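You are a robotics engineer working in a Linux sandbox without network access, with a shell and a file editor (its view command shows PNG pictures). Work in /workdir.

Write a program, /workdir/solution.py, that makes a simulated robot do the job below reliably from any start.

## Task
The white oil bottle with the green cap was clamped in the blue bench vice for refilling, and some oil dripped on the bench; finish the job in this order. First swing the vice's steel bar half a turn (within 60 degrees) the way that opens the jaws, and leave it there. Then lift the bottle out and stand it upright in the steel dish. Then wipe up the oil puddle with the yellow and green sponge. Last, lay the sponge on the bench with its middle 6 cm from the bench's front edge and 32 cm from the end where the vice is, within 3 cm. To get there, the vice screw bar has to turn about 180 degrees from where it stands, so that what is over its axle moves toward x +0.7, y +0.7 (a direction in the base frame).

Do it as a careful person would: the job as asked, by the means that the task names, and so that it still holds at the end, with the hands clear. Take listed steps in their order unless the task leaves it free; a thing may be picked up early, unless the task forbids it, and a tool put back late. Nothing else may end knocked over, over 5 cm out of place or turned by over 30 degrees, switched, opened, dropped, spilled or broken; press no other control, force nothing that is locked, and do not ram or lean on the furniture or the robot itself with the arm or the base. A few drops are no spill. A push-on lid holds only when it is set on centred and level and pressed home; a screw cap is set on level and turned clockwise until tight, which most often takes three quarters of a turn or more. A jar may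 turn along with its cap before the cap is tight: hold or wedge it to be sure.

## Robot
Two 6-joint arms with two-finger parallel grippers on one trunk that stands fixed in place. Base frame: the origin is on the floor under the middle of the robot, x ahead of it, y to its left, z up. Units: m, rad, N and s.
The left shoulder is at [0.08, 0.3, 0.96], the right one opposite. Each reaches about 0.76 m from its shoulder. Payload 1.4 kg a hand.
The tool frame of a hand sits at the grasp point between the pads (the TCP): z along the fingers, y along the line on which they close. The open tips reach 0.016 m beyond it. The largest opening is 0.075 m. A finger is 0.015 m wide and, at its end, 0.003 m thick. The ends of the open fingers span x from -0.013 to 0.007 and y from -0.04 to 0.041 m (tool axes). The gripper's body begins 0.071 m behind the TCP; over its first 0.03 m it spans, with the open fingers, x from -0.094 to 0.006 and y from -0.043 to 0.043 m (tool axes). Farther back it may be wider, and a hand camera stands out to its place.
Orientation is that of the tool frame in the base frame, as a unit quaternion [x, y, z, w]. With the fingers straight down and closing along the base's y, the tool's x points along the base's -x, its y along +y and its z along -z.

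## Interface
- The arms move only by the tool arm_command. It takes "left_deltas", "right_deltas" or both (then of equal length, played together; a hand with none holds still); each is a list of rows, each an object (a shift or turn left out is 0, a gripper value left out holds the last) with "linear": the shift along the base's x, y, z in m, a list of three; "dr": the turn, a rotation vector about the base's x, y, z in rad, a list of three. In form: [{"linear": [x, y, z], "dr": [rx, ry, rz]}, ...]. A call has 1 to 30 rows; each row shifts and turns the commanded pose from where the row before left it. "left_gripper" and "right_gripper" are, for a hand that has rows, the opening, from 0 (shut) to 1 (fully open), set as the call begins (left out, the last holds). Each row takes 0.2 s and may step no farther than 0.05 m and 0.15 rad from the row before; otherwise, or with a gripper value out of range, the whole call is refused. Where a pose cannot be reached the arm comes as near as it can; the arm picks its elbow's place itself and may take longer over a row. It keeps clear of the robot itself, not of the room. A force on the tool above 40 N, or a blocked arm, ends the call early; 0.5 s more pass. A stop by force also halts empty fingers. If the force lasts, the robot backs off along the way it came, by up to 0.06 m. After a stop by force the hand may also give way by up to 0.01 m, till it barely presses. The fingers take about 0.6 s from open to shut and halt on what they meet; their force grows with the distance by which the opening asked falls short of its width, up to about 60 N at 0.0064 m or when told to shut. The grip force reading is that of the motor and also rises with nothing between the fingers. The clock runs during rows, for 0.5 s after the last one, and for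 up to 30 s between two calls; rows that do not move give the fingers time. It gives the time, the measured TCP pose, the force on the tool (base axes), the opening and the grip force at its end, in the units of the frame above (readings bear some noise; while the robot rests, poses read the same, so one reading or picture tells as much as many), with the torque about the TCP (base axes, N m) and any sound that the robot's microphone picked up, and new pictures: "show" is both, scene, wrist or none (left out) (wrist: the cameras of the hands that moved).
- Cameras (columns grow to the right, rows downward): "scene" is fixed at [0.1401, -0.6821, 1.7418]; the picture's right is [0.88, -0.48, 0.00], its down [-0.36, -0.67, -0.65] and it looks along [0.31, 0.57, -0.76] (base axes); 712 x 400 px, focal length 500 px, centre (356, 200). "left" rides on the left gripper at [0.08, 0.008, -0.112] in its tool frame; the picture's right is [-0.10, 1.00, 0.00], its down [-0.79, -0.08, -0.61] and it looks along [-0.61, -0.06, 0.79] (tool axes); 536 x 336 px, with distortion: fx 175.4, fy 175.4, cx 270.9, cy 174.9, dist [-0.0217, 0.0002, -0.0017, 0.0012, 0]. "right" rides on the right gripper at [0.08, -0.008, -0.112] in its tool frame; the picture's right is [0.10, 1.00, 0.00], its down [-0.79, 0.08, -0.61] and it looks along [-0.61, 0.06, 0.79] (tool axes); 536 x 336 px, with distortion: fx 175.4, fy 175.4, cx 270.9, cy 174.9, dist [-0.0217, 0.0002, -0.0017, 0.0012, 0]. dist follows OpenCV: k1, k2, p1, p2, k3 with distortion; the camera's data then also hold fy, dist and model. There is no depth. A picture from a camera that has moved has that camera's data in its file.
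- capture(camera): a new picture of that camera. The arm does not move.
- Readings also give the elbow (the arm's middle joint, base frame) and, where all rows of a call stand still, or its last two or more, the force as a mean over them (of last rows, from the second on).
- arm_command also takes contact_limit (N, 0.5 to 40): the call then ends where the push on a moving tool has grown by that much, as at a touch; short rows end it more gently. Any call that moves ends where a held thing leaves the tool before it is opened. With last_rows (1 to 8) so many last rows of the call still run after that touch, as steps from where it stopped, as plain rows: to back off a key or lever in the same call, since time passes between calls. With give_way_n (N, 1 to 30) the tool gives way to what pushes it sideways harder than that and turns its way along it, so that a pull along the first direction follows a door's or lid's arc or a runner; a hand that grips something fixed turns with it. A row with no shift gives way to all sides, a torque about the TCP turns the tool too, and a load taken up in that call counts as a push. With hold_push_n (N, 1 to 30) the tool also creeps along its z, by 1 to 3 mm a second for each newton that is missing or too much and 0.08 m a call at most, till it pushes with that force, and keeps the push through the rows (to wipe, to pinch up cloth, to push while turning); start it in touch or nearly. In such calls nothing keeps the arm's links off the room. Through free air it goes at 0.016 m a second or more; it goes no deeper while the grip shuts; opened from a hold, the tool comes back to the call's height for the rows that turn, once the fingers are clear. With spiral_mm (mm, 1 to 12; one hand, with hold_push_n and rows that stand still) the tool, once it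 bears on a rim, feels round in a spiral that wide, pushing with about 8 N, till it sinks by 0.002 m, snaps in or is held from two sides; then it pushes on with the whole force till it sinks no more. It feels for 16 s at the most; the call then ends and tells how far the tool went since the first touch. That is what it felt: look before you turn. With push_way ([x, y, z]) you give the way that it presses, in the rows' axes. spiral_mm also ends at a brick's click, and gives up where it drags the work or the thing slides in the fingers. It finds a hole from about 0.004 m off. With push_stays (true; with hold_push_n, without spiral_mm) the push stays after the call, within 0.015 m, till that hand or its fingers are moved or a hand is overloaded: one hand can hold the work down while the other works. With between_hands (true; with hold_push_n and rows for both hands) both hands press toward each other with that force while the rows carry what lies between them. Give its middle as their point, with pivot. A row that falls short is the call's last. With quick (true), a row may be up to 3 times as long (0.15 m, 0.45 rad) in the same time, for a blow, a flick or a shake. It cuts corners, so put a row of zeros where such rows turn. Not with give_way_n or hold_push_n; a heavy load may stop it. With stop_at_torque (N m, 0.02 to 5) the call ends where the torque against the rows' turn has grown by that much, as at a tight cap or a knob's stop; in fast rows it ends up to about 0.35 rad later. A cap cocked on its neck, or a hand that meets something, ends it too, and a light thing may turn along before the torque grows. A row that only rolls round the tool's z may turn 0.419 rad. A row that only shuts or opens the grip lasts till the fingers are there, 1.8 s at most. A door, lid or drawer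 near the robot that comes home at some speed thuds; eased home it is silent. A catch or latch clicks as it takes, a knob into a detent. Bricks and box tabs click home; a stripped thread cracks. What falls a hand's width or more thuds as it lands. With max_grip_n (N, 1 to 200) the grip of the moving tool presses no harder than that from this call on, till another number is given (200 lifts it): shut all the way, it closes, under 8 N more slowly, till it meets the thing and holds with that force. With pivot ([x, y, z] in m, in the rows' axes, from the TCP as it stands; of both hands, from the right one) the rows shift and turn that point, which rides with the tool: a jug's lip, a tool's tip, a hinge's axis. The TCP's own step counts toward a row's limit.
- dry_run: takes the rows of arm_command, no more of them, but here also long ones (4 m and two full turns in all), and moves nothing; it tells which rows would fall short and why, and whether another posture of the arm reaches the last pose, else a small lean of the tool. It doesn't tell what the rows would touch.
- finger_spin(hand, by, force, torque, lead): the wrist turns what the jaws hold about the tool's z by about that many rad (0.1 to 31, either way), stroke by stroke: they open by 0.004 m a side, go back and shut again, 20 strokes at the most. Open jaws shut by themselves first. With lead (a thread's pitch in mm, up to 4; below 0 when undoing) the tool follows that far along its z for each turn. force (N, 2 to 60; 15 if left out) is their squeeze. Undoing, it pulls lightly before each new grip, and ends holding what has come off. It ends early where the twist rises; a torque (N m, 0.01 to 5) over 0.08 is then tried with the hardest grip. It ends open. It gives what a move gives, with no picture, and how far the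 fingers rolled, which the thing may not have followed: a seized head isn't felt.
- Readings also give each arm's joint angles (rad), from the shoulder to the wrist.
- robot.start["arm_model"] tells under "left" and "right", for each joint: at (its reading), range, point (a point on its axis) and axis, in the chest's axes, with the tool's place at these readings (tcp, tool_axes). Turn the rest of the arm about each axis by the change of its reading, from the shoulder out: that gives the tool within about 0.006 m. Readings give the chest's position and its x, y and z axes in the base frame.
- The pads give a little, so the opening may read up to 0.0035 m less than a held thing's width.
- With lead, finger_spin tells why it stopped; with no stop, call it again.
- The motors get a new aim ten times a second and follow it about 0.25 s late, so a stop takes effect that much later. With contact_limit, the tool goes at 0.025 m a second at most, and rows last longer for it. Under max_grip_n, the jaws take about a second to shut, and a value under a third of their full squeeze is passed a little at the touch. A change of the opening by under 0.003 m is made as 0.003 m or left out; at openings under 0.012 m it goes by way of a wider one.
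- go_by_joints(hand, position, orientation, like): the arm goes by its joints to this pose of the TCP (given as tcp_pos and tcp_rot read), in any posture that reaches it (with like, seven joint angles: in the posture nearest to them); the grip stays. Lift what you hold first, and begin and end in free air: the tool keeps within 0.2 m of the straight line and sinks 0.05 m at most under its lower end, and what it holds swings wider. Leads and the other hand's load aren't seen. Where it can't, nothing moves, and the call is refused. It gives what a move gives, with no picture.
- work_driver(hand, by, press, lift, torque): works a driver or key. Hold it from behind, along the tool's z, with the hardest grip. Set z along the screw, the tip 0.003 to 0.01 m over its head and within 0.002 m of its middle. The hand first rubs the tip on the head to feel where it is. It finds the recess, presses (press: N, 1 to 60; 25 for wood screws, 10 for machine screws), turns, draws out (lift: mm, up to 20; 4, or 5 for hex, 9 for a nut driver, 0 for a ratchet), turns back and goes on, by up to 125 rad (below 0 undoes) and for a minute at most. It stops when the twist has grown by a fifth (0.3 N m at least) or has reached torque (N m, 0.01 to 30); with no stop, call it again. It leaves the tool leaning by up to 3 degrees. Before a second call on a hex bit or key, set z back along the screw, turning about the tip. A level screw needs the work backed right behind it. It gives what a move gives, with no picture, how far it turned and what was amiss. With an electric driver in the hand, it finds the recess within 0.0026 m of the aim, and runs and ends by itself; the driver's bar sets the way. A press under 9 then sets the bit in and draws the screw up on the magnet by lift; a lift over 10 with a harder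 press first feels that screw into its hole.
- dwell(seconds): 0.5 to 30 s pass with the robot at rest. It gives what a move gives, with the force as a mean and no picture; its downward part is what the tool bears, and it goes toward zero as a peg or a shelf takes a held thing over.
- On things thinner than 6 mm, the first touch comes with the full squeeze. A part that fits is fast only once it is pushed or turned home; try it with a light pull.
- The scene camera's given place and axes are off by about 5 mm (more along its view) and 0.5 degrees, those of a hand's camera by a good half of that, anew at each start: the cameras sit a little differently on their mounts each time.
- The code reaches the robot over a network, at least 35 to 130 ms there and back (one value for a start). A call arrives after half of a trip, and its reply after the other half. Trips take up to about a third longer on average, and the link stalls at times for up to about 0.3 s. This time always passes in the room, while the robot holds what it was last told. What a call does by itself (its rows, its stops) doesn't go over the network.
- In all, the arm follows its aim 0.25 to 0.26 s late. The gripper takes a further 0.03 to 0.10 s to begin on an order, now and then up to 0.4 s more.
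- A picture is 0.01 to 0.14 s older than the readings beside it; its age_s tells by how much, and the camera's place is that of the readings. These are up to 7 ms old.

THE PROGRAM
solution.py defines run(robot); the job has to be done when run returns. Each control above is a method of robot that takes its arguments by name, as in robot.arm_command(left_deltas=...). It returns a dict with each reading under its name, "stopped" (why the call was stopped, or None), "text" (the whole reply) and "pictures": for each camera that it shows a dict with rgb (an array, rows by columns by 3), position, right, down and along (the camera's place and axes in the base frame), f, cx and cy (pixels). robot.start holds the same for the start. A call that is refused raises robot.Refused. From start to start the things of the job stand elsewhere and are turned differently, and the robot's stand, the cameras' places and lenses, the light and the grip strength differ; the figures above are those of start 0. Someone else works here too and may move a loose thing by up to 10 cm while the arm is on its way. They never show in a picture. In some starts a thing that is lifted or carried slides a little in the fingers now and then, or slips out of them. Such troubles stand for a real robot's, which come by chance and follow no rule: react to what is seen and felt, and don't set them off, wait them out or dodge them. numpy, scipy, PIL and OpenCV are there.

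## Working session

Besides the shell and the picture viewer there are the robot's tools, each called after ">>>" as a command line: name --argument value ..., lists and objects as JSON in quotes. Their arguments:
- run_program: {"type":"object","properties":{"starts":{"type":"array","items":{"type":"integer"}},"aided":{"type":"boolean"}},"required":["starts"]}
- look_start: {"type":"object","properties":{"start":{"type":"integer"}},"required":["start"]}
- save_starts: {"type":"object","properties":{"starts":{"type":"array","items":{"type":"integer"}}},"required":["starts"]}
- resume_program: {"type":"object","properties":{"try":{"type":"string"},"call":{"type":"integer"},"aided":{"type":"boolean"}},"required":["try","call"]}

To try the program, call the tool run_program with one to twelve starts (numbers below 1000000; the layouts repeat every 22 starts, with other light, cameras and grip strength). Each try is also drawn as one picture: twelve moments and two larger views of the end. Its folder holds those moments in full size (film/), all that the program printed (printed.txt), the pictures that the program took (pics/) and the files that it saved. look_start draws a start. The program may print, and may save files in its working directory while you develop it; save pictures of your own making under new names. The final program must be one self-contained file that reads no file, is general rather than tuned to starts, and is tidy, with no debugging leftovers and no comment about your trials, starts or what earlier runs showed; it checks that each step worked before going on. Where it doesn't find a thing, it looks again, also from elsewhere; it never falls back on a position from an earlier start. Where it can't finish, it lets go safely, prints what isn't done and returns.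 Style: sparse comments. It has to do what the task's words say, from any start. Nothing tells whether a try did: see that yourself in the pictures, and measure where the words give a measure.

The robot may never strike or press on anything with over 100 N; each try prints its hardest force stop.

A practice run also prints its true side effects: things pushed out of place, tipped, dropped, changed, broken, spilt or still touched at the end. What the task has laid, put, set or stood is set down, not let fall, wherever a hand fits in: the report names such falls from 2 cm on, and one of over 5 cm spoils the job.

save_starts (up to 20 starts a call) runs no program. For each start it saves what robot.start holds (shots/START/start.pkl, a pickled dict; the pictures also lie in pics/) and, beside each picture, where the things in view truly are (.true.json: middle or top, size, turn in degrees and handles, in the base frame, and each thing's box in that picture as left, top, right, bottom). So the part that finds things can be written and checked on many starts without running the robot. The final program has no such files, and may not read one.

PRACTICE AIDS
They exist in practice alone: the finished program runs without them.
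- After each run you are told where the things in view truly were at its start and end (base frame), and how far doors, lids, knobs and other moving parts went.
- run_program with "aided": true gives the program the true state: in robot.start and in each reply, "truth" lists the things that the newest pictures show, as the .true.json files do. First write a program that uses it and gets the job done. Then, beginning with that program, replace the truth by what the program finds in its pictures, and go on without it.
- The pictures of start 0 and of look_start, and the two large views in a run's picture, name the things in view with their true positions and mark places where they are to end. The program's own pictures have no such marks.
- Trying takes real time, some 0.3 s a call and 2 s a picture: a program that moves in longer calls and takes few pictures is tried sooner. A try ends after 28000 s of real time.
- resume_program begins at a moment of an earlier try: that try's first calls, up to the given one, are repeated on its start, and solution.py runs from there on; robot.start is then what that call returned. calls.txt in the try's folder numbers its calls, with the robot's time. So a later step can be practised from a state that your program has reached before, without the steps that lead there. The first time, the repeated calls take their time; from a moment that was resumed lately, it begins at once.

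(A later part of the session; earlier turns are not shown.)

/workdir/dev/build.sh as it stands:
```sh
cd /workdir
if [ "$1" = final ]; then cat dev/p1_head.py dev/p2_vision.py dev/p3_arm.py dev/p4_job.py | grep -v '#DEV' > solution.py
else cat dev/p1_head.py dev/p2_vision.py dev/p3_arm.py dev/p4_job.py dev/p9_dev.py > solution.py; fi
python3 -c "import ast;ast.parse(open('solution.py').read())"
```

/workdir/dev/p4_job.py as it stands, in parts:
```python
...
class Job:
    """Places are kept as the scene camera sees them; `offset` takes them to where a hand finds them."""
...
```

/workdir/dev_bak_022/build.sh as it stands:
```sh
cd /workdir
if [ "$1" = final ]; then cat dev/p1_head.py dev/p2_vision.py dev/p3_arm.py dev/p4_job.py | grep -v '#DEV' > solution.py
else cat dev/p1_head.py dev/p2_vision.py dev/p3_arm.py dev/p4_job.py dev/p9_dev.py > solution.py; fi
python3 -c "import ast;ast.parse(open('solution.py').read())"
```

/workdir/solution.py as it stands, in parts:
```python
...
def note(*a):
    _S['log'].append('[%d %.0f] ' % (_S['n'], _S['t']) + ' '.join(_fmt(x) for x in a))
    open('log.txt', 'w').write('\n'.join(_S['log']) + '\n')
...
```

```bash
cd /workdir && wc dev/p4_job.py && sed -n 1,330p dev/p4_job.py
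```

```text
  634  3621 33084 dev/p4_job.py


# ---------------------------------------------------------------- the job

OIL_CELL = 0.003


class Job:
    """Places are kept as the scene camera sees them; `offset` takes them to where a hand finds them."""

    def __init__(self, robot):
        self.robot = robot
        self.arms = [Arm(robot, name) for name in ("left", "right")]
        self.first_view = View(robot.start["pictures"]["scene"])
        self.bench = self.front = self.end = self.dish = self.cap = self.sponge = None
        self.offset = np.zeros(3)
        self.holder = self.hold_pitch = None

    # ------------------------------------------------------------ getting about

    def hand_bench(self):
        return self.bench.shifted(self.offset)

    def room(self, skip=None):
        things = {}
        if self.dish is not None:
            things["dish"] = self.dish + self.offset, DISH_RADIUS, DISH_RIM
        if self.cap is not None:
            things["bottle"] = self.cap + self.offset, BOTTLE_RADIUS, self.cap[2] - BENCH_Z + 0.01
        if self.sponge is not None:
            things["sponge"] = self.sponge.origin + self.offset, 0.045, SPONGE[2]
        things.pop(skip, None)
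        return Room(self.hand_bench(), things.values())

    def travel(self, arm, position, axes):
        for _ in range(3):
            arm.follow(self.room().route(arm, position, axes), pace=0.025 if arm.load else 0.04)
            if np.linalg.norm(arm.position - position) < 0.045:
                return
        raise Failed("the %s arm was stopped on its way" % arm.name)

    def rest_poses(self, arm):
        pitch = self.hold_pitch if arm.load else np.radians(50)
        headings = np.sign(arm.base[1]) * np.radians([15, 40, -10, 65, 90, -35, 115])
        return [(arm.base + (0.15 + 0.19 * np.cos(pitch)) * level(h) + 0.14 * UP, attitude(h, pitch))
                for h in headings]

    def rest(self, arm, sights=None):
        """Draw the arm back to where it hides the least of these points from the scene camera."""
        if sights is None:
            sights = bench_grid(self.bench, 0.03, 0.04, x=(-0.08, 0.5), y=(-0.06, 0.27)).reshape(-1, 3)

        def hidden(pose):
            view = self.first_view.without(arm.outline(pose), margin=8)
            return 1 - view.sample(view.clear, sights).mean()

        poses = self.rest_poses(arm)
        best = int(np.argmin([hidden(pose) + 0.004 * i for i, pose in enumerate(poses)]))
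        if np.linalg.norm(poses[best][0] - arm.position) > 0.03:
            self.travel(arm, *poses[best])

    # ------------------------------------------------------------ looking

    def unmask(self, view):
        return view.without([body for arm in self.arms for body in arm.outline()])

    def scene(self):
        return self.unmask(View(self.robot.capture(camera="scene")["pictures"]["scene"]))

    def lookout(self, spot):
        """An arm and a pose from which its camera looks down on this spot."""
        spot = spot + self.offset
        arms = sorted(self.arms, key=lambda arm: (bool(arm.load), np.linalg.norm(arm.base - spot)))
        for arm in arms:
            if arm.load and self.cap is None:
                continue
            for distance, pitch in itertools.product((0.26, 0.32), np.radians([75, 65, 55, 48])):
                heading = arm.heading_to(spot)
                ray = attitude(heading, pitch - np.radians(2 if arm.load else 16))[:, 2]
                axes = attitude(heading, pitch)
                position = spot - distance * ray - axes @ CAMERA
                if arm.reaches([position], axes) and self.room().clearance(arm, [(position, axes)])[0] > 0.03:
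                    return arm, position, axes
        return None

    def views(self, near=None):
        """Views of the work, each from somewhere else: the scene camera's first, then the hands'."""
        yield self.scene()
        places = [arm.position for arm in self.arms]
        for arm in self.arms:
            self.rest(arm)
        if any(np.linalg.norm(arm.position - place) > 0.02 for arm, place in zip(self.arms, places)):
            yield self.scene()
        spots = [self.bench.world((x, y, 0.06)) for x, y in ((0.2, 0.1), (0.4, 0.15), (0.05, 0.05), (0.55, 0.15))]
        for spot in spots if near is None else [near] + spots:
            plan = self.lookout(spot)
            if plan is not None:
                arm = plan[0]
                self.travel(*plan)
                view = arm.look().shifted(-self.offset)
                self.rest(arm)
                yield view

    def find(self, what, finder, near=None):
        for view in self.views(near):
            found = finder(view)
            if found is not None:
                return found
        raise Failed("%s was not found" % what)

    def locate_dish(self):
        bottle = [] if self.cap is None else [points + self.cap for points, _ in BOTTLE]
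        self.dish = self.find("the dish", lambda view: find_dish(view.without(bottle), self.bench), self.dish)
        note('dish', self.dish, 'err', 1000 * (self.dish + self.offset - truth('steel parts dish', 'centre') + 0.021 * UP))  #DEV

    def locate_bottle(self, near):
        self.cap = self.find("the standing bottle", lambda view: find_bottle(view, self.bench, self.dish), near)
        note('bottle', self.cap, 'err', 1000 * (self.cap + self.offset - truth('silicone oil bottle', 'centre') - 0.057 * UP), truth('silicone oil bottle', 'tilt'))  #DEV

    def locate_sponge(self, near):
        self.sponge = self.find("the sponge", lambda view: find_sponge(view, self.bench), near)
        note('sponge', self.sponge.origin, 'err', 1000 * (self.sponge.origin + self.offset - truth('sponge', 'centre') + 0.016 * UP))  #DEV

    # ------------------------------------------------------------ finding the work

    def survey(self):
        self.bench = find_vice(self.unmask(self.first_view))
        for arm in self.arms:
            arm.grip(0)
        if self.bench is None:
            self.search_vice()
        self.cap = self.bench.world(CLAMPED_CAP)
        for arm in self.arms:
            self.rest(arm)
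        view = self.scene()
        self.bench, self.front = find_bench(view) or self.find("the bench's front edge", find_bench)
        self.cap = self.bench.world(CLAMPED_CAP)
        self.dish, self.sponge = find_dish(view, self.bench), find_sponge(view, self.bench)
        note('survey', self.bench.origin, np.degrees(self.bench.yaw), 'front', self.front, 'dish', self.dish, 'sponge', self.sponge and self.sponge.origin)  #DEV

    def search_vice(self):
        for arm in self.arms:
            inward = -0.04 * level(arm.heading_to(arm.position))
            arm.follow([(arm.position + inward + UP * h, arm.axes) for h in (0, 0.12)])
        for poses in zip(*map(self.rest_poses, self.arms)):
            for arm, pose in zip(self.arms, poses):
                arm.follow([pose])
            for look in [self.scene] + [arm.look for arm in self.arms]:
                self.bench = find_vice(look())
                if self.bench is not None:
                    return
        raise Failed("the vice was not found")

    # ------------------------------------------------------------ the vice's bar

    def peg_point(self, angle, back):
        """Where the shut fingers stand to push the bar, `back` in front of its plane."""
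        return self.hand_bench().world(HUB + (0.062 * np.cos(angle), -back, 0.005 + 0.062 * np.sin(angle)))

    def plan_bar(self):
        inward = self.bench.yaw + np.pi / 2
        points = [self.peg_point(a, back) for a in np.radians(np.arange(10, 261, 25))
                  for back in (-0.012, 0.05)]
        leans = sorted(itertools.product(range(-40, 41, 10), range(15, 56, 5)),
                       key=lambda lean: abs(lean[0]) + abs(lean[1] - 28))
        for swing, pitch in leans:
            axes = attitude(inward + np.radians(swing), np.radians(pitch))
            for arm in self.arms:
                if arm.reaches(points, axes):
                    note('bar plan', arm.name, swing, pitch)  #DEV
                    return arm, axes
        raise Failed("the vice's bar is out of reach")

    def bar_lookouts(self, arm):
        hub, inward = self.hand_bench().world(HUB), self.bench.yaw + np.pi / 2
        for swing in (0, -15, 15, -30, 30):
            heading = inward + np.radians(swing)
            for back, pitch in itertools.product((0.075, 0.05), (35, 45, 25)):
                axes = attitude(heading, np.radians(pitch))
                position = hub - back * level(heading) + (0.12 - 0.001 * pitch) * UP
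                if arm.reaches([position], axes):
                    yield position, axes
                    break

    def see_bar(self, arm):
        """Place the vice from the hand's camera and give the bar's angle."""
        def fit_vice(angle=None):
            parts = vice_parts(bench, view.position, angle)
            return Fit(view, parts, arm.position, [0.02] * 3, [0.05] * 3, capture=0.035)

        for pose in self.bar_lookouts(arm):
            self.travel(arm, *pose)
            view, bench = arm.look(), self.hand_bench()
            angle = find_bar(view, bench, fit_vice())
            fit = fit_vice(angle)
            note('vice fit', fit.shift * 1000, np.degrees(arm.axes.T @ fit.turn), fit.overlap, fit.seen, 'score', find_bar.score.max())  #DEV
            if angle is None or fit.overlap < 0.65 or np.linalg.norm(fit.shift) > 0.06:
                continue
            self.offset = self.offset + fit.shift
            if self.end is None:
                self.end = find_bench_end(view, bench, fit)
            note('bar angle', np.degrees(angle), 'end', self.end, 'hub err', 1000 * (self.hand_bench().world(HUB) - truth('vice screw bar', 'centre')), 'TRUE', truth('vice screw bar', 'now') - 2880)  #DEV
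            if self.end is not None:
                return angle
        raise Failed("the vice's bar and the bench's end were not found")

    def push_bar(self, arm, axes, start, stop, back):
        """Push the end of the bar that is at angle `start` round to `stop`; gives how far it seemed to get."""
        ahead = stride = np.radians(13)
        angle, last = start - np.radians(38), stop - ahead + np.radians(5)
        self.travel(arm, self.peg_point(angle, 0.05), axes)
        if not arm.settle(self.peg_point(angle, back), axes, 0.004):
            arm.move(self.peg_point(angle, 0.05), axes)
            return start
        for _ in range(30):
            if angle > last - np.radians(6) or np.linalg.norm(arm.lead()) > 0.08:
                break
            if not arm.nudge(self.peg_point(min(angle + stride, last), back) - arm.position, axes, pace=0.007):
                break
            x, _, z = self.hand_bench().local(arm.position) - HUB
            gain = wrap(np.arctan2(z - 0.005, x) - angle)
            angle += gain
            if gain < np.radians(3) and np.linalg.norm(arm.lead()) > 0.035:
                back += 0.004  # the tips rub on the jaw behind the bar
            note('      . peg', round(np.degrees(angle)), round(1000 * np.hypot(x, z)), round(1000 * _), 'back', back, 'lead', (1000 * arm.lead()).round(), truth('vice screw bar', 'now') - 2880)  #DEV
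        note('pushed', np.degrees(start), np.degrees(stop), np.degrees(angle + ahead), 'back', back, 'lead', 1000 * arm.lead())  #DEV
        arm.follow([(arm.position, arm.axes), (self.peg_point(angle - ahead, back), axes),
                    (self.peg_point(angle - ahead, 0.05), axes)], pace=0.012)
        return max(angle + ahead, start)

    def open_vice(self):
        """Anticlockwise as seen from the front, with pushes over the top and down the far side."""
        arm, axes = self.plan_bar()
        lowest, highest = np.radians([50, 252])
        angle, turned, back = self.see_bar(arm), 0.0, -0.001
        for _ in range(6):
            if turned > np.radians(160):
                break
            start = (angle - lowest) % np.pi + lowest
            stop = min(start + np.pi - turned, start + np.radians(140), highest)
            felt = self.push_bar(arm, axes, start, stop, back)
            angle = self.see_bar(arm)
            gain = (angle - start + np.radians(15)) % np.pi - np.radians(15)
            turned += gain
            if start + gain < felt - np.radians(30):
                back -= 0.004  # the tips passed in front of the bar
            note('turned', np.degrees(turned))  #DEV
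        self.rest(arm)
        if not np.radians(130) < turned < np.radians(230):
            raise Failed("the bar has turned by %.0f degrees" % np.degrees(turned))

    # ------------------------------------------------------------ the bottle

    def plan_bottle(self, grasp, arms, headings=None):
        """The arm and its tool's axes for a grasp from the side."""
        dish = self.dish + self.offset + (DISH_FLOOR + BOTTLE_GRASP) * UP
        room, plans = self.room(skip="bottle"), []
        for arm, pitch in itertools.product(arms, np.radians(range(20, -7, -2))):
            if not arm.reaches([dish, dish + 0.06 * UP], attitude(arm.heading_to(dish), pitch)):
                continue
            for heading in headings or arm.heading_to(grasp) + np.radians([0, -20, 20]):
                axes = attitude(heading, pitch)
                clearance = room.clearance(arm, [(grasp - back * axes[:, 2], axes) for back in (0, 0.04, 0.08)])
                cost = (70 * arm.strain(grasp + 0.015 * UP, axes) + 20 * arm.strain(grasp + 0.1 * UP, axes)
                        + 2000 * max(0.015 - clearance.min(), 0)
                        + 12 * abs(heading - arm.heading_to(grasp)) + 80 * max(0.09 - pitch, 0) - 17 * pitch)
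                if arm.reaches([grasp - 0.006 * axes[:, 2]], axes):
                    plans.append((cost, arm, axes))
        if not plans:
            raise Failed("no arm reaches both the bottle and the dish")
        return min(plans, key=lambda plan: plan[0])[1:]

    def see_cap(self, arm, cap, doubt, lean=np.eye(3)):
        """Where the hand's camera shows the cap, which should be within `doubt` of there."""
        view, best, best_overlap = arm.look(at_load=True), None, 0.6
        for guess in cap + np.outer((0, -0.6 * doubt, 0.6 * doubt), UP):
            parts = [(guess + (points - guess) @ lean.T, colour)
                     for points, colour in bottle_parts(guess, view.position)]
            fit = Fit(view, parts, arm.position, [0.015] * 3, (0.03, 0.03, 0.005), 0.7 * doubt)
            if fit.overlap > best_overlap and np.linalg.norm(guess + fit.shift - cap) < 1.4 * doubt:
                best, best_overlap = guess + fit.shift, fit.overlap + 0.03
                note('cap fit', 1000 * (best - cap), np.degrees(arm.axes.T @ fit.turn), fit.overlap, fit.seen, 'err', 1000 * (best - truth('lid', 'centre')))  #DEV
        return best

    def slide(self):
        """How far the held bottle has slid down in the fingers."""
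        arm = self.holder
        lean = arm.axes @ attitude(heading_of(arm.axes[:, 2]), self.hold_pitch).T
        unslid = arm.position + (CAP_HEIGHT - BOTTLE_GRASP) * lean[:, 2]
        cap = self.see_cap(arm, unslid, 0.02, lean)
        note('slide', cap is not None and 1000 * (unslid - cap) @ lean[:, 2], 'true', 1000 * (unslid - truth('lid', 'centre')))  #DEV
        return 0 if cap is None else max((unslid - cap) @ lean[:, 2], 0)

    def lift_bottle(self, grasp, axes, shelter):
        """Lift its foot straight up by `shelter` and more, leaning it along the jaws if the reach demands.

        If it sticks, or slides in the fingers before it is out, it is put back."""
        arm, slid = self.holder, 0
        hinge = self.bench.axes[:, 1] * np.sign(self.bench.axes[:, 0] @ (arm.base - grasp))
        for share in (0.25, 0.5, 0.75, 1, 1, 1):
            rise = share * (shelter + 0.03) + slid
            leans = [turn(hinge * angle) for angle in np.linspace(0, 2.4 * rise, 10)]
            poses = [(grasp + (rise - BOTTLE_GRASP) * UP + BOTTLE_GRASP * lean[:, 2], lean @ axes) for lean in leans]
            target, leaned = min(poses, key=lambda pose: max(arm.strain(pose[0] + 0.02 * UP, pose[1]), 0.1))
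            if not arm.nudge(target - arm.position, leaned, pace=0.007) or np.linalg.norm(arm.lead()) > 0.04:
                break
            note('lift', 1000 * (arm.position - grasp), 'lead', 1000 * arm.lead(), arm.reply[arm.name + '_joint angles'][3], arm.gap, arm.reply[arm.name + '_grip_force'], truth('silicone oil bottle', 'centre'), truth('silicone oil bottle', 'tilt'), 'pitch', np.degrees(-np.arcsin(arm.axes[2, 2])))  #DEV
            slid = self.slide()
            clearance = arm.position[2] - slid - grasp[2] - shelter
            if clearance > 0.02:
                return True
            if slid > 0.007 and clearance < -0.005:
                break
        arm.touch_down(grasp + slid * UP, axes, depth=0.012)
        return False

    def pick_bottle(self):
        """Take the bottle low on its cap and lift it clear; False if that did not work."""
        below = (CAP_HEIGHT - BOTTLE_GRASP) * UP
        foot = self.cap[2] - CAP_HEIGHT - BENCH_Z
        shelter = JAW_TOP - foot if foot > DISH_RIM else DISH_RIM
        cap = self.cap + self.offset + 0.008 * UP
        arm, axes = self.plan_bottle(cap - below, self.arms)
        self.holder = arm
        over_jaws = (0.04 + 0.1 * axes[2, 2]) * UP
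        self.travel(arm, cap - 0.08 * axes[:, 2] + over_jaws, axes)
        arm.grip(1)
        for doubt, back, above in ((0.04, 0.05, over_jaws), (0.015, 0.025, -below)):
            cap = self.see_cap(arm, cap, doubt)
            if cap is None:
```

```bash
cd /workdir && sed -n 330,640p dev/p4_job.py
```

```text
            if cap is None:
                return False
            _, axes = self.plan_bottle(cap - below, [arm], [heading_of(axes[:, 2])])
            note('bottle plan', arm.name, np.degrees(-np.arcsin(axes[2, 2])), np.degrees(heading_of(axes[:, 2]) - arm.heading_to(cap)), 'strain', arm.strain(cap - below, axes), 'clear', self.room(skip="bottle").clearance(arm, [(cap - below - b * axes[:, 2], axes) for b in (0, 0.025)]))  #DEV
            if not arm.settle(cap - back * axes[:, 2] + above, axes, 0.005):
                return False
        if not arm.settle(cap - below, axes):
            return False
        arm.grip(0, force=35)
        note('gripped', arm.gap, arm.reply[arm.name + '_grip_force'], 1000 * (arm.position - cap))  #DEV
        if not 0.018 < arm.gap < 0.03:
            return False
        self.offset, self.hold_pitch = cap - self.cap, -np.arcsin(axes[2, 2])
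        arm.load = [(arm.axes.T @ (-depth * UP), 0.026) for depth in (0.04, 0.065, 0.092)]
        if not self.lift_bottle(cap - below, axes, shelter):
            return False
        self.cap = None
        return True

    def roomiest_attitude(self, arm, position):
        """Axes for setting the load down there that keep the hand's camera off other things."""
        load, arm.load = arm.load, []
        room, options = self.room(), []
        for swing in (0, -15, 15, -30, 30, -45, 45):
            axes = attitude(arm.heading_to(position) + np.radians(swing), self.hold_pitch)
            if swing == 0 or arm.reaches([position, position + 0.06 * UP], axes):
                options.append((min(room.clearance(arm, [(position, axes)])[0], 0.02) - 1e-4 * abs(swing), axes))
        arm.load = load
        return max(options, key=lambda option: option[0])[1]

    def stand_bottle(self):
        arm = self.holder
        for _ in range(5):
            dish = self.dish
            place = dish + self.offset + (DISH_FLOOR + BOTTLE_GRASP) * UP
            axes = self.roomiest_attitude(arm, place)
            self.travel(arm, place + 0.06 * UP, axes)
            self.locate_dish()
            note('over dish', arm.gap, arm.reply[arm.name + '_grip_force'], self.dish, truth('steel parts dish', 'centre'), truth('silicone oil bottle', 'centre'), truth('silicone oil bottle', 'tilt'))  #DEV
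            if flat_distance(self.dish, dish) > 0.015:
                continue
            if flat_distance(arm.position, place) > 0.05:
                self.travel(arm, place + 0.06 * UP, axes)
            excess = arm.touch_down(place + self.slide() * UP, axes)
            note('touch', excess, arm.lead())  #DEV
            if excess < 0.018:
                self.cap = dish + (DISH_FLOOR + CAP_HEIGHT) * UP
                arm.release()
                return
            arm.move(arm.position + 0.05 * UP, axes)
            self.rest(arm, [dish])
            self.locate_dish()
        raise Failed("the bottle could not be set down in the dish")

    def move_bottle(self):
        self.locate_dish()
        self.locate_bottle(self.cap)
        for _ in range(6):
            try:
                if self.pick_bottle():
                    self.stand_bottle()
                else:
                    self.holder.release()
            except Slipped:
                self.cap = self.holder.position - self.offset
                self.holder.release()
            self.rest(self.holder)
            self.locate_bottle(self.cap)
            self.locate_dish()
            if flat_distance(self.cap, self.dish) < DISH_RADIUS - BOTTLE_RADIUS - 0.012:
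                return
        raise Failed("the bottle does not stand in the dish")

    # ------------------------------------------------------------ the sponge

    def plan_sponge(self, sponge, far_places):
        """The arm, tool axes and way in of a grasp with which these places can be reached too."""
        grasp, room, plans = sponge.origin + SPONGE_GRASP * UP, self.room(skip="sponge"), []
        for arm, pitch in itertools.product(self.arms, range(76, 35, -2)):
            poses = [(place + 0.07 * UP, attitude(arm.heading_to(place), np.radians(pitch))) for place in far_places]
            if not all(arm.reaches([position], axes) for position, axes in poses):
                continue
            strain = max(arm.strain(*pose) for pose in poses)
            for flip, skew, steep in itertools.product((0, 180), (0, -10, 10, -20, 20), (False, True)):
                heading = sponge.yaw + np.radians(flip + skew)
                axes = attitude(heading, np.radians(pitch))
                way = 0.065 * UP - (0 if steep else 0.04) * level(heading)
                way_in = [grasp + share * way for share in (0, 0.6, 1)]
                if arm.reaches(way_in + [grasp + 0.04 * UP], axes):
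                    clearance = room.clearance(arm, [(point, axes) for point in way_in]).min()
                    cost = (abs(pitch - 56) + 3000 * max(0.01 - clearance, 0) + 3 * abs(skew) + 10 * steep
                            + 8 * abs(wrap(heading - arm.heading_to(grasp))) + 50 * strain)
                    plans.append((cost, arm, axes, way))
        if not plans:
            raise Failed("no arm reaches both the sponge and where it is needed")
        return min(plans, key=lambda plan: plan[0])[1:]

    def see_sponge(self, arm, sponge):
        fit = Fit(arm.look(), placed(SPONGE_SHAPE, sponge), arm.position, (0.02, 0.02, 0.015), (0.05, 0.05, 0.1), 0.025)
        note('sponge fit', fit.shift * 1000, np.degrees(arm.axes.T @ fit.turn), fit.overlap, fit.seen, 'mount', 1000 * MOUNT_SHIFTS[arm.mount_scores.argmax()], 'err', 1000 * (sponge.origin + fit.shift - truth('sponge', 'centre') + 0.016 * UP))  #DEV
        if fit.overlap > 0.7 and np.linalg.norm(fit.shift) < 0.04 and abs(fit.turn[2]) < 0.2:
            return sponge.shifted(fit.shift)
        return None

    def grasp_sponge(self, far_places):
        sponge = self.sponge.shifted(self.offset)
        arm, axes, way = self.plan_sponge(sponge, far_places)
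        self.holder, self.hold_pitch = arm, -np.arcsin(axes[2, 2])
        note('sponge plan', arm.name, np.degrees(self.hold_pitch), np.degrees(wrap(heading_of(axes[:, 2]) - arm.heading_to(sponge.origin))))  #DEV
        self.travel(arm, sponge.origin + SPONGE_GRASP * UP + way, axes)
        arm.grip(1)
        for _ in range(5):
            sponge = self.see_sponge(arm, sponge)
            if sponge is None:
                return False
            grasp = sponge.origin + SPONGE_GRASP * UP
            miss = axes.T @ (grasp + way * 0.036 / way[2] - arm.position)
            if abs(miss[1]) < 0.0025 and np.linalg.norm(miss) < 0.008:
                break
            if not arm.settle(arm.position + axes @ miss, axes, 0.0015):
                return False
        if not arm.glide(grasp, axes):
            return False
        note('at sponge', 1000 * axes.T @ (arm.position - grasp), truth('sponge', 'centre'))  #DEV
        if flat_distance(sponge.origin - self.sponge.origin, self.offset) < 0.025:
            self.offset = sponge.origin - self.sponge.origin
        arm.grip(0, force=15)
        note('gripped', arm.gap, arm.reply[arm.name + '_grip_force'])  #DEV
        if arm.gap < 0.015:
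            return False
        along = level(heading_of(axes[:, 2]))
        arm.load = [(arm.axes.T @ (along * x - 0.003 * UP), 0.027) for x in (-0.025, 0.025)]
        self.sponge = None
        arm.move(arm.position + 0.04 * UP, axes)
        return True

    def pick_sponge(self, far_places):
        for _ in range(4):
            if self.holder.load:
                return
            self.locate_sponge(self.sponge and self.sponge.origin)
            if not self.grasp_sponge([place + self.offset for place in far_places]):
                self.holder.release()
                self.rest(self.holder)
        if not self.holder.load:
            raise Failed("the sponge could not be taken")

    def recover_sponge(self):
        arm = self.holder
        self.sponge = Frame(np.r_[(arm.position - self.offset)[:2], BENCH_Z])
        arm.release()
        self.rest(arm)

    def clear_of_things(self, place, heading):
        """The nearest place at which the sponge stays on the bench and off the dish and the vice."""
        rim = Frame((0, 0, 0), heading).world(
            [(x, y, 0) for x in np.linspace(-0.046, 0.046, 7) for y in (-0.031, 0, 0.031)])
        shifts = np.array([(x, y, 0) for x, y in itertools.product(np.arange(-0.1, 0.101, 0.002), repeat=2)])
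        options = place + shifts[np.linalg.norm(shifts, axis=1).argsort()]
        points = options[:, None] + rim
        local = self.bench.local(points)
        free = ((flat_distance(points, self.dish).min(axis=1) > DISH_RADIUS + 0.008)
                & ((np.abs(local[..., 0]) > 0.09) | (local[..., 1] > 0.126)).all(axis=1)
                & (self.bench.local(options)[:, 1] > self.front + 0.025))
        return options[free.argmax()]

    # ------------------------------------------------------------ the oil

    def locate_oil(self, known=None):
        """The bench's points with oil on them: the puddle, or what lies round the known points.

        Glare can hide oil, so the second kind of search looks from two places at least."""
        grid = bench_grid(self.bench, 0, OIL_CELL, x=(-0.1, 0.6), y=(self.front + 0.006, 0.36))
        bare = ((flat_distance(grid, self.dish) > DISH_RADIUS + 0.015)
                & (np.abs(self.bench.local(grid)[..., 0]) > 0.1))
        bodies = ([points for points, _ in placed(VICE, self.bench)] + [DISH + self.dish]
                  + [points + self.cap for points, _ in BOTTLE])
        oil, seen, eyes = False, False, set()
        if known is not None:
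            distance = flat_distance(grid[:, :, None], known[::4]).min(axis=2)
        for view in self.views(None if known is None else known.mean(axis=0)):
            found, in_sight = find_oil(view.without(bodies), grid, OIL_CELL)
            oil, seen = oil | found, seen | in_sight
            eyes.add(tuple(view.position))
            note('oil view', found.sum(), known is not None and (found & (distance < 0.04)).sum(), known is not None and seen[(distance < 0.018) & bare].mean())  #DEV
            if known is None and largest_patch(oil).sum() * OIL_CELL ** 2 > 0.001:
                break
            if known is not None and len(eyes) > 1 and seen[(distance < 0.018) & bare].mean() > 0.95:
                break
        return grid[largest_patch(oil) if known is None else oil & (distance < 0.04)]

    def strokes(self, oil, heading):
        """Places for the sponge's middle that sweep it sideways, to and fro, over the oil."""
        frame = Frame(oil.mean(axis=0), heading)
        (x0, y0, _), (x1, y1, _) = frame.local(oil).min(axis=0), frame.local(oil).max(axis=0)
        first, last = min(x0 + 0.028, (x0 + x1) / 2), max(x1 - 0.028, (x0 + x1) / 2)
        lanes = np.linspace(last, first, max(2, int((last - first) / 0.035) + 2))
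        ends = [y1 + 0.01, y0 - 0.01]
        places = []
        for x in lanes:
            places += [self.clear_of_things(frame.world((x, y, 0)), heading) for y in ends]
            ends.reverse()
        return places

    def sweep(self, oil):
        arm = self.holder
        heading = arm.heading_to(oil.mean(axis=0))
        axes = attitude(heading, self.hold_pitch)
        places = [place + self.offset + SPONGE_GRASP * UP for place in self.strokes(oil, heading)]
        self.travel(arm, places[0] + 0.04 * UP, axes)
        arm.settle(places[0] + 0.008 * UP, axes, 0.005)
        for place in places:
            for _ in range(3):
                arm.nudge(np.r_[(place - arm.position)[:2], -0.026 - arm.lead()[2]], axes, pace=0.008)
                note('   wipe', (1000 * (arm.position - place)).round(), arm.gap, truth('sponge', 'centre'))  #DEV
                if flat_distance(place, arm.position) < 0.006:
                    break
        arm.follow([(arm.position, arm.axes), (arm.position + 0.05 * UP, axes)], pace=0.015)

    def wipe(self):
        puddle = self.locate_oil()
        if not len(puddle):
            raise Failed("the oil was not found")
        puddle = oil = np.vstack([puddle, self.locate_oil(puddle)])
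        note('oil', len(oil), self.bench.local(oil).min(axis=0), self.bench.local(oil).max(axis=0))  #DEV
        far_places = self.strokes(puddle, self.holder.heading_to(puddle.mean(axis=0))) + [self.goal()]
        for _ in range(6):
            try:
                self.pick_sponge(far_places)
                self.sweep(oil)
                self.rest(self.holder, puddle)
                oil = self.locate_oil(puddle)
                note('oil left', len(oil))  #DEV
            except Slipped:
                self.recover_sponge()
            if not len(oil):
                return
        raise Failed("some oil is left")

    # ------------------------------------------------------------ laying down

    def goal(self):
        return self.bench.world((self.end + GOAL_FROM_END, self.front + GOAL_FROM_FRONT, 0))

    def set_down(self, place, height):
        """Set the load down on the bench with the TCP that high over it."""
        arm = self.holder
        position = place + self.offset + height * UP
        axes = attitude(arm.heading_to(position), self.hold_pitch)
        self.travel(arm, position + 0.04 * UP, axes)
        arm.settle(position + 0.02 * UP, axes, 0.004)
        arm.touch_down(position, axes, depth=0.012)
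        note('touch', 1000 * (arm.position - position), arm.lead())  #DEV
        arm.release()

    def lay_sponge(self):
        aim = self.goal()
        for _ in range(5):
            try:
                self.pick_sponge([aim])
                self.set_down(aim, SPONGE_GRASP)
            except Slipped:
                self.recover_sponge()
                continue
            self.sponge = Frame(aim)
            self.rest(self.holder, [aim + SPONGE[2] * UP])
            self.locate_sponge(aim)
            miss = self.sponge.origin - self.goal()
            note('laid', 1000 * miss)  #DEV
            if np.linalg.norm(miss) < 0.016:
                return
            if np.linalg.norm(miss) < 0.04:
                aim = aim - 0.7 * miss
        raise Failed("the sponge is not at its place")

    def let_go(self):
        """Set down on the bench whatever is held, and draw the hands back."""
        if self.holder is not None and self.holder.load:
            if self.cap is None:
                self.set_down(self.clear_of_things(self.bench.world((0.15, 0.16, 0)), 0), BOTTLE_GRASP)
            else:
                self.set_down(self.clear_of_things(self.goal(), 0), SPONGE_GRASP)
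        if self.bench is not None:
            for arm in self.arms:
                self.rest(arm)


def run(robot):
    robot = spy(robot)  #DEV
    job = Job(robot)
    steps = [("finding the work", job.survey), ("opening the vice", job.open_vice),
             ("standing the bottle in the dish", job.move_bottle),
             ("wiping up the oil", job.wipe), ("laying the sponge down", job.lay_sponge)]
    for index, (_, step) in enumerate(steps):
        try:
            step()
        except (Failed, robot.Refused) as failure:
            print("Stopped: %s. Not done: %s." % (failure, ", ".join(name for name, _ in steps[index:])))
            note('FAILED', failure)  #DEV
            break
    try:
        job.let_go()
    except (Failed, Slipped, robot.Refused):
        print("The hands could not be drawn back.")
    finish()  #DEV
```

```bash
cd /workdir && cat dev/p9_dev.py; cat tmp/brief.sh; cat tmp/margins.py; ls runs/029_start11 runs/029_start11/pics | head -80
```

```text
import pickle, time
np.set_printoptions(precision=4, suppress=True, linewidth=200)
_S = {'truth': {}, 'pics': [], 'log': [], 't': 0, 'n': 0}
def _fmt(a):
    if isinstance(a, (float, np.floating)): return '%.3f' % a
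    if isinstance(a, np.ndarray): return str(a.round(1 if np.abs(a).max() > 2 else 3))
    return str(a)
def note(*a):
    _S['log'].append('[%d %.0f] ' % (_S['n'], _S['t']) + ' '.join(_fmt(x) for x in a))
    open('log.txt', 'w').write('\n'.join(_S['log']) + '\n')
def trace(arm):
    r = arm.reply
    note('      .', arm.name, arm.position, 'lead', (1000 * arm.lead()).round(1), 'gap %.4f' % arm.gap, 'gf', r[arm.name + '_grip_force'], 'F', r[arm.name + '_wrist_force'])
def truth(name, key):
    v = _S['truth'].get(name, {}).get(key)
    return np.array(v) if isinstance(v, list) else (v if v is not None else np.nan)
def keep(cam, pic, who):
    import sys
    tag = sys._getframe(3).f_code.co_name
    job = _S.get('job')
    arms = {a.name: (a.position, a.axes, a.gap, a.load) for a in job.arms} if job else None
    st = {k: (((v.origin, v.yaw) if isinstance(v, Frame) else v)) for k, v in vars(job).items() if k in ('bench', 'offset', 'dish', 'cap', 'sponge', 'front', 'end')} if job else None
    _S['pics'].append((cam, '%s %d' % (tag, _S['n']), pic, {'arms': arms, 'job': st}, copy.deepcopy(_S['truth'])))
class spy:
    def __init__(s, r):
        s.r = r; s.start = r.start; s.Refused = r.Refused; s._see(r.start)
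    def _see(s, rep):
        for t in rep.get('truth') or []: _S['truth'][t['name']] = t
        _S['t'] = rep.get('time', _S['t'])
        for k, v in rep.items():
            if 'sound' in k or 'heard' in k or 'micro' in k: note('SOUND', k, v)
    def __getattr__(s, k):
        f = getattr(s.r, k)
        def g(**kw):
            rep = f(**kw); _S['n'] += 1; s._see(rep)
            if k == 'dry_run':
                if 'every row is in reach' not in rep['text']: note('DRY', rep['text'][:200].replace('\n', ' | '))
                return rep
            if k == 'capture': keep(kw['camera'], rep['pictures'][kw['camera']], None)
            extra = set(rep) - _S.setdefault('keys', set()); _S['keys'] |= extra
            if extra and _S['n'] > 12: note('NEWKEYS', {e: str(rep[e])[:150] for e in extra})
            return rep
        return g
_init = Job.__init__
def _init2(self, robot):
    _init(self, robot); _S['job'] = self
Job.__init__ = _init2
def finish():
    pickle.dump(_S['pics'], open('pics.pkl', 'wb'))
_run = run
def run(robot):
    try: _run(robot)
    except Exception:
        import traceback; note('CRASH', traceback.format_exc()); finish(); raise
for d in /workdir/runs/$1*; do echo "== $(basename $d)"; grep -E 'SLIP|STOP|SHORT|DRY|CHOICE|SOUND|FAILED|CRASH|None|turned|gripped|lift |oil left|laid|touch|over dish|route .* clear (-|0\.00)' $d/log.txt | grep -v '      \.' | sed 's/  */ /g; s/\[ /[/g' | cut -c1-170 | grep -E "${2:-.}"; done
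import glob,re,sys,numpy as np
S={}
for f in sorted(sum([glob.glob('/workdir/runs/%s*/log.txt'%p) for p in sys.argv[1:]],[])):
    run=f.split('/')[-2]
    for l in open(f):
        def add(k,v): S.setdefault(k,[]).append((v,run))
        if m:=re.search(r'vice fit .*\] ([\d.]+) ([\d.]+) score ([-\d.]+)',l): add('vice overlap',float(m[1])); add('bar score',float(m[3]))
        if m:=re.search(r'bar angle .* end (\S+)',l): add('end',float(m[1]) if m[1]!='None' else 9)
        if m:=re.search(r'survey .* front (\S+)',l): add('front',float(m[1]))
        if m:=re.search(r'cap fit .*\] ([\d.]+) ([\d.]+) err',l): add('cap overlap',float(m[1]))
        if m:=re.search(r'find_bottle .* ([\d.]+)$',l): add('bottle overlap',float(m[1]))
        if m:=re.search(r'sponge fit .*\] ([\d.]+) ([\d.]+) mount',l): add('sponge overlap',float(m[1]))
        if m:=re.search(r'route .* clear (\S+)',l): add('clear',float(m[1]))
        if m:=re.search(r'\] touch ([-\d.]+) ',l): add('bottle touch',float(m[1]))
        if m:=re.search(r'\] oil (\d+) ',l): add('oil',float(m[1]))
for k,v in S.items():
    v.sort(); print(k,len(v),'low',v[:4],'med',v[len(v)//2][0],'high',v[-3:])
runs/029_start11:
calls.txt
film
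film.png
log.txt
pics
pics.pkl
printed.txt
solution.py

runs/029_start11/pics:
000_left.json
000_left.png
000_right.json
000_right.png
000_scene.json
000_scene.png
008_scene.json
008_scene.png
011_left.json
011_left.png
033_left.json
033_left.png
058_left.json
058_left.png
062_scene.json
062_scene.png
063_scene.json
063_scene.png
068_right.json
068_right.png
071_right.json
071_right.png
083_right.json
083_right.png
085_right.json
085_right.png
088_right.json
088_right.png
090_right.json
090_right.png
095_scene.json
095_scene.png
096_right.json
096_right.png
111_scene.json
111_scene.png
112_scene.json
112_scene.png
113_scene.json
113_scene.png
114_scene.json
114_scene.png
117_right.json
117_right.png
121_scene.json
121_scene.png
125_right.json
125_right.png
129_right.json
129_right.png
133_right.json
133_right.png
162_scene.json
162_scene.png
165_right.json
165_right.png
184_scene.json
184_scene.png
```

```bash
cd /workdir && ls runs | wc -l && grep -l "SLIPPED" runs/*/log.txt; cat dev/x_stale.py | head -30
sed -i 's/if slid > 0.007 and clearance < -0.005:/if slid > 0.005 and clearance < -0.005:/' dev/p4_job.py
cat > dev/x_slide.py <<'EOF'


_slide = Job.slide
_count = [0]
def _slide2(self):
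    _count[0] += 1
    value = _slide(self)
    if _count[0] == 2:
        note('STAGED slide')
        return 0.007
    return value
Job.slide = _slide2
EOF
sh dev/build.sh && cat dev/x_slide.py >> solution.py
```

```text
94
runs/013_start15/log.txt
runs/014_start53/log.txt
runs/017_start0/log.txt
runs/017_start1/log.txt
runs/017_start19/log.txt
runs/017_start2/log.txt
runs/017_start3/log.txt
runs/017_start4/log.txt
runs/017_start8/log.txt
runs/021_start0/log.txt
runs/021_start1/log.txt
runs/021_start2/log.txt
runs/021_start3/log.txt
runs/021_start5/log.txt
runs/021_start7/log.txt
runs/028_start1036/log.txt


# practice only: pretend that the dish and the sponge were moved after the look
def _pick(job, options):
    return np.array(options[int(job.robot.start['pictures']['scene']['rgb'].sum()) % len(options)], float)
_ld, _ls = Job.locate_dish, Job.locate_sponge
def _ld2(self):
    _ld(self)
    if not _S.get('stale dish'):
        _S['stale dish'] = True
        d = _pick(self, [(-0.09, 0, 0), (0.06, -0.06, 0), (-0.045, 0.02, 0), (0.07, 0, 0), (0, -0.07, 0)])
        self.dish = self.dish + self.bench.axes @ d; note('STALE dish', d)
def _ls2(self, near):
    _ls(self, near)
    if not _S.get('stale sponge'):
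        _S['stale sponge'] = True
        d = _pick(self, [(-0.05, 0, 0), (0.03, 0.02, 0), (0.09, 0, 0), (-0.03, -0.01, 0), (0.05, 0.03, 0), (-0.02, 0, 0), (0.04, 0, 0)])
        self.sponge = Frame(self.sponge.origin + self.bench.axes @ d, self.sponge.yaw + 4 * d[0]); note('STALE sponge', d)
Job.locate_dish, Job.locate_sponge = _ld2, _ls2
```

>>> run_program --starts '[11,2,1036]' --aided true

```text
start 11: the program ran to its end; ended at 252 s after 193 calls; force stops 0; side effects: none; picture: runs/030_start11/film.png
truly, at the start (base frame, m): vice screw bar middle [0.657, 0.078, 0.926], turned to 2880.0 degrees (shut 0.0, open 200.0); silicone oil bottle middle [0.729, 0.014, 1.004], turned -135.0 degrees; steel parts dish middle [0.658, -0.332, 0.901], turned -135.0 degrees; sponge middle [0.503, -0.309, 0.896]; side bench top top [0.437, -0.748, 0.88], turned -135.0 degrees; ink pad middle [0.336, -0.548, 0.888], turned -135.0 degrees; rubber stamp middle [0.226, -0.636, 0.919], turned -135.0 degrees; battery charger middle [0.58, -0.537, 0.904], turned -135.0 degrees; spare battery pack middle [0.594, -0.552, 0.927], turned -135.0 degrees; left side bench drawer middle [0.693, -0.379, 0.741], slid to 0.0 (shut 0.0, open 0.385); vice jaw middle [0.71, 0.025, 0.95], slid to 0.048 (shut 0.0, open 0.08); parts scale tare button middle [0.36, -0.721, 0.899], slid to -0.0 (shut 0.0, open 0.002)
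truly, at the end (base frame, m): vice screw bar middle [0.655, 0.08, 0.926], turned to 3049.8 degrees (shut 0.0, open 200.0); silicone oil bottle middle [0.657, -0.331, 0.955], turned -133.0 degrees; steel parts dish middle [0.658, -0.332, 0.901], turned -135.0 degrees; sponge middle [0.647, -0.181, 0.896]; side bench top top [0.437, -0.748, 0.88], turned -135.0 degrees; ink pad middle [0.336, -0.548, 0.888], turned -135.0 degrees; rubber stamp middle [0.226, -0.636, 0.919], turned -135.0 degrees; lid middle [0.657, -0.331, 1.012], turned -133.0 degrees; battery charger middle [0.58, -0.537, 0.904], turned -135.0 degrees; spare battery pack middle [0.594, -0.552, 0.927], turned -135.0 degrees; parts scale tare button middle [0.36, -0.721, 0.899], slid to -0.0 (shut 0.0, open 0.002); parts scale middle [0.46, -0.742, 0.889], turned -135.0 degrees
truly, parts that move: vice screw bar turns from 0 (shut) to 200 (open) degrees: 2880 at the start, 2880 to 3049.8 on the way, 3049.8 at the end; left side bench drawer slides from 0 (shut) to 385 (open) mm: 0 at the start, 0 to 0 on the way, 0 at the end; vice jaw slides from 0 (shut) to 80 (open) mm: 48 at the start, 48 to 50.8 on the way, 50.8 at the end; parts scale tare button slides from 0 (shut) to 2 (open) mm: -0 at the start, -0 to -0 on the way, -0 at the end; top right small parts cabinet drawer slides from 0 (shut) to 125 (open) mm: 0 at the start, 0 to 0 on the way, 0 at the end; second right small parts cabinet drawer slides from 0 (shut) to 125 (open) mm: 0 at the start, 0 to 0 on the way, 0 at the end; top third small parts cabinet drawer slides from 0 (shut) to 125 (open) mm: 0 at the start, 0 to 0 on the way, 0 at the end; third right small parts cabinet drawer slides from 0 (shut) to 125 (open) mm: 0 at the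 start, 0 to 0 on the way, 0 at the end

start 2: the program ran to its end; ended at 247 s after 195 calls; force stops 0; side effects: none; picture: runs/030_start2/film.png
truly, at the start (base frame, m): vice screw bar middle [0.36, 0.17, 0.926], turned to 2880.0 degrees (shut 0.0, open 200.0); silicone oil bottle middle [0.455, 0.175, 1.004], turned -90.0 degrees; steel parts dish middle [0.67, -0.122, 0.901], turned -177.0 degrees; sponge middle [0.546, -0.263, 0.896]; vice jaw middle [0.435, 0.17, 0.95], slid to 0.048 (shut 0.0, open 0.08); lid middle [0.455, 0.175, 1.061], turned -90.0 degrees; ink pad middle [0.575, -0.5, 0.888], turned -90.0 degrees; battery charger middle [0.74, -0.32, 0.904], turned -90.0 degrees; spare battery pack middle [0.76, -0.32, 0.927], turned -90.0 degrees; rubber stamp middle [0.56, -0.64, 0.919], turned -90.0 degrees; left side bench drawer middle [0.708, -0.127, 0.741], slid to 0.0 (shut 0.0, open 0.385); parts scale tare button middle [0.714, -0.605, 0.899], slid to -0.0 (shut 0.0, open 0.002); route card middle [0.8, 0.1, 0.881], turned -90.0 degrees
truly, at the end (base frame, m): vice screw bar middle [0.357, 0.17, 0.926], turned to 3057.0 degrees (shut 0.0, open 200.0); silicone oil bottle middle [0.678, -0.117, 0.955], turned -144.0 degrees; steel parts dish middle [0.67, -0.122, 0.901], turned -177.0 degrees; sponge middle [0.536, -0.016, 0.896]; side bench top top [0.788, -0.57, 0.88], turned -90.0 degrees; vice jaw middle [0.432, 0.17, 0.95], slid to 0.0509 (shut 0.0, open 0.08); ink pad middle [0.575, -0.5, 0.888], turned -90.0 degrees; rubber stamp middle [0.56, -0.64, 0.919], turned -90.0 degrees; lid middle [0.678, -0.117, 1.012], turned -144.0 degrees
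truly, parts that move: vice screw bar turns from 0 (shut) to 200 (open) degrees: 2880 at the start, 2880 to 3057 on the way, 3057 at the end; vice jaw slides from 0 (shut) to 80 (open) mm: 48 at the start, 48 to 50.9 on the way, 50.9 at the end; left side bench drawer slides from 0 (shut) to 385 (open) mm: 0 at the start, 0 to 0 on the way, 0 at the end; parts scale tare button slides from 0 (shut) to 2 (open) mm: -0 at the start, -0 to -0 on the way, -0 at the end; top right small parts cabinet drawer slides from 0 (shut) to 125 (open) mm: 0 at the start, 0 to 0 on the way, 0 at the end; second right small parts cabinet drawer slides from 0 (shut) to 125 (open) mm: 0 at the start, 0 to 0 on the way, 0 at the end; top third small parts cabinet drawer slides from 0 (shut) to 125 (open) mm: 0 at the start, 0 to 0 on the way, 0 at the end; third right small parts cabinet drawer slides from 0 (shut) to 125 (open) mm: 0 at the start, 0 to 0 on the way, 0 at the end

start 1036: the program ran to its end; ended at 248 s after 201 calls; force stops 0; side effects: none; picture: runs/030_start1036/film.png
truly, at the start (base frame, m): vice screw bar middle [0.36, 0.17, 0.926], turned to 2880.0 degrees (shut 0.0, open 200.0); silicone oil bottle middle [0.455, 0.175, 1.004], turned -90.0 degrees; steel parts dish middle [0.67, -0.122, 0.901], turned -177.0 degrees; sponge middle [0.546, -0.263, 0.896]; vice jaw middle [0.435, 0.17, 0.95], slid to 0.048 (shut 0.0, open 0.08); lid middle [0.455, 0.175, 1.061], turned -90.0 degrees; ink pad middle [0.575, -0.5, 0.888], turned -90.0 degrees; battery charger middle [0.74, -0.32, 0.904], turned -90.0 degrees; spare battery pack middle [0.76, -0.32, 0.927], turned -90.0 degrees; rubber stamp middle [0.56, -0.64, 0.919], turned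 -90.0 degrees; left side bench drawer middle [0.708, -0.127, 0.741], slid to 0.0 (shut 0.0, open 0.385); parts scale tare button middle [0.714, -0.605, 0.899], slid to -0.0 (shut 0.0, open 0.002); route card middle [0.8, 0.1, 0.881], turned -90.0 degrees
truly, at the end (base frame, m): vice screw bar middle [0.357, 0.17, 0.926], turned to 3057.6 degrees (shut 0.0, open 200.0); silicone oil bottle middle [0.673, -0.125, 0.955], turned -143.0 degrees; steel parts dish middle [0.67, -0.122, 0.901], turned -177.0 degrees; sponge middle [0.538, -0.016, 0.896]; side bench top top [0.788, -0.57, 0.88], turned -90.0 degrees; vice jaw middle [0.432, 0.17, 0.95], slid to 0.051 (shut 0.0, open 0.08); ink pad middle [0.575, -0.5, 0.888], turned -90.0 degrees; rubber stamp middle [0.56, -0.64, 0.919], turned -90.0 degrees; lid middle [0.673, -0.125, 1.012], turned -143.0 degrees
truly, parts that move: vice screw bar turns from 0 (shut) to 200 (open) degrees: 2880 at the start, 2880 to 3057.6 on the way, 3057.6 at the end; vice jaw slides from 0 (shut) to 80 (open) mm: 48 at the start, 48 to 51 on the way, 51 at the end; left side bench drawer slides from 0 (shut) to 385 (open) mm: 0 at the start, 0 to 0 on the way, 0 at the end; parts scale tare button slides from 0 (shut) to 2 (open) mm: -0 at the start, -0 to -0 on the way, -0 at the end; top right small parts cabinet drawer slides from 0 (shut) to 125 (open) mm: 0 at the start, 0 to 0 on the way, 0 at the end; second right small parts cabinet drawer slides from 0 (shut) to 125 (open) mm: 0 at the start, 0 to 0 on the way, 0 at the end; third right small parts cabinet drawer slides from 0 (shut) to 125 (open) mm: 0 at the start, 0 to 0 on the way, 0 at the end; top third small parts cabinet drawer slides from 0 (shut) to 125 (open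) mm: 0 at the start, 0 to 0 on the way, 0 at the end
```

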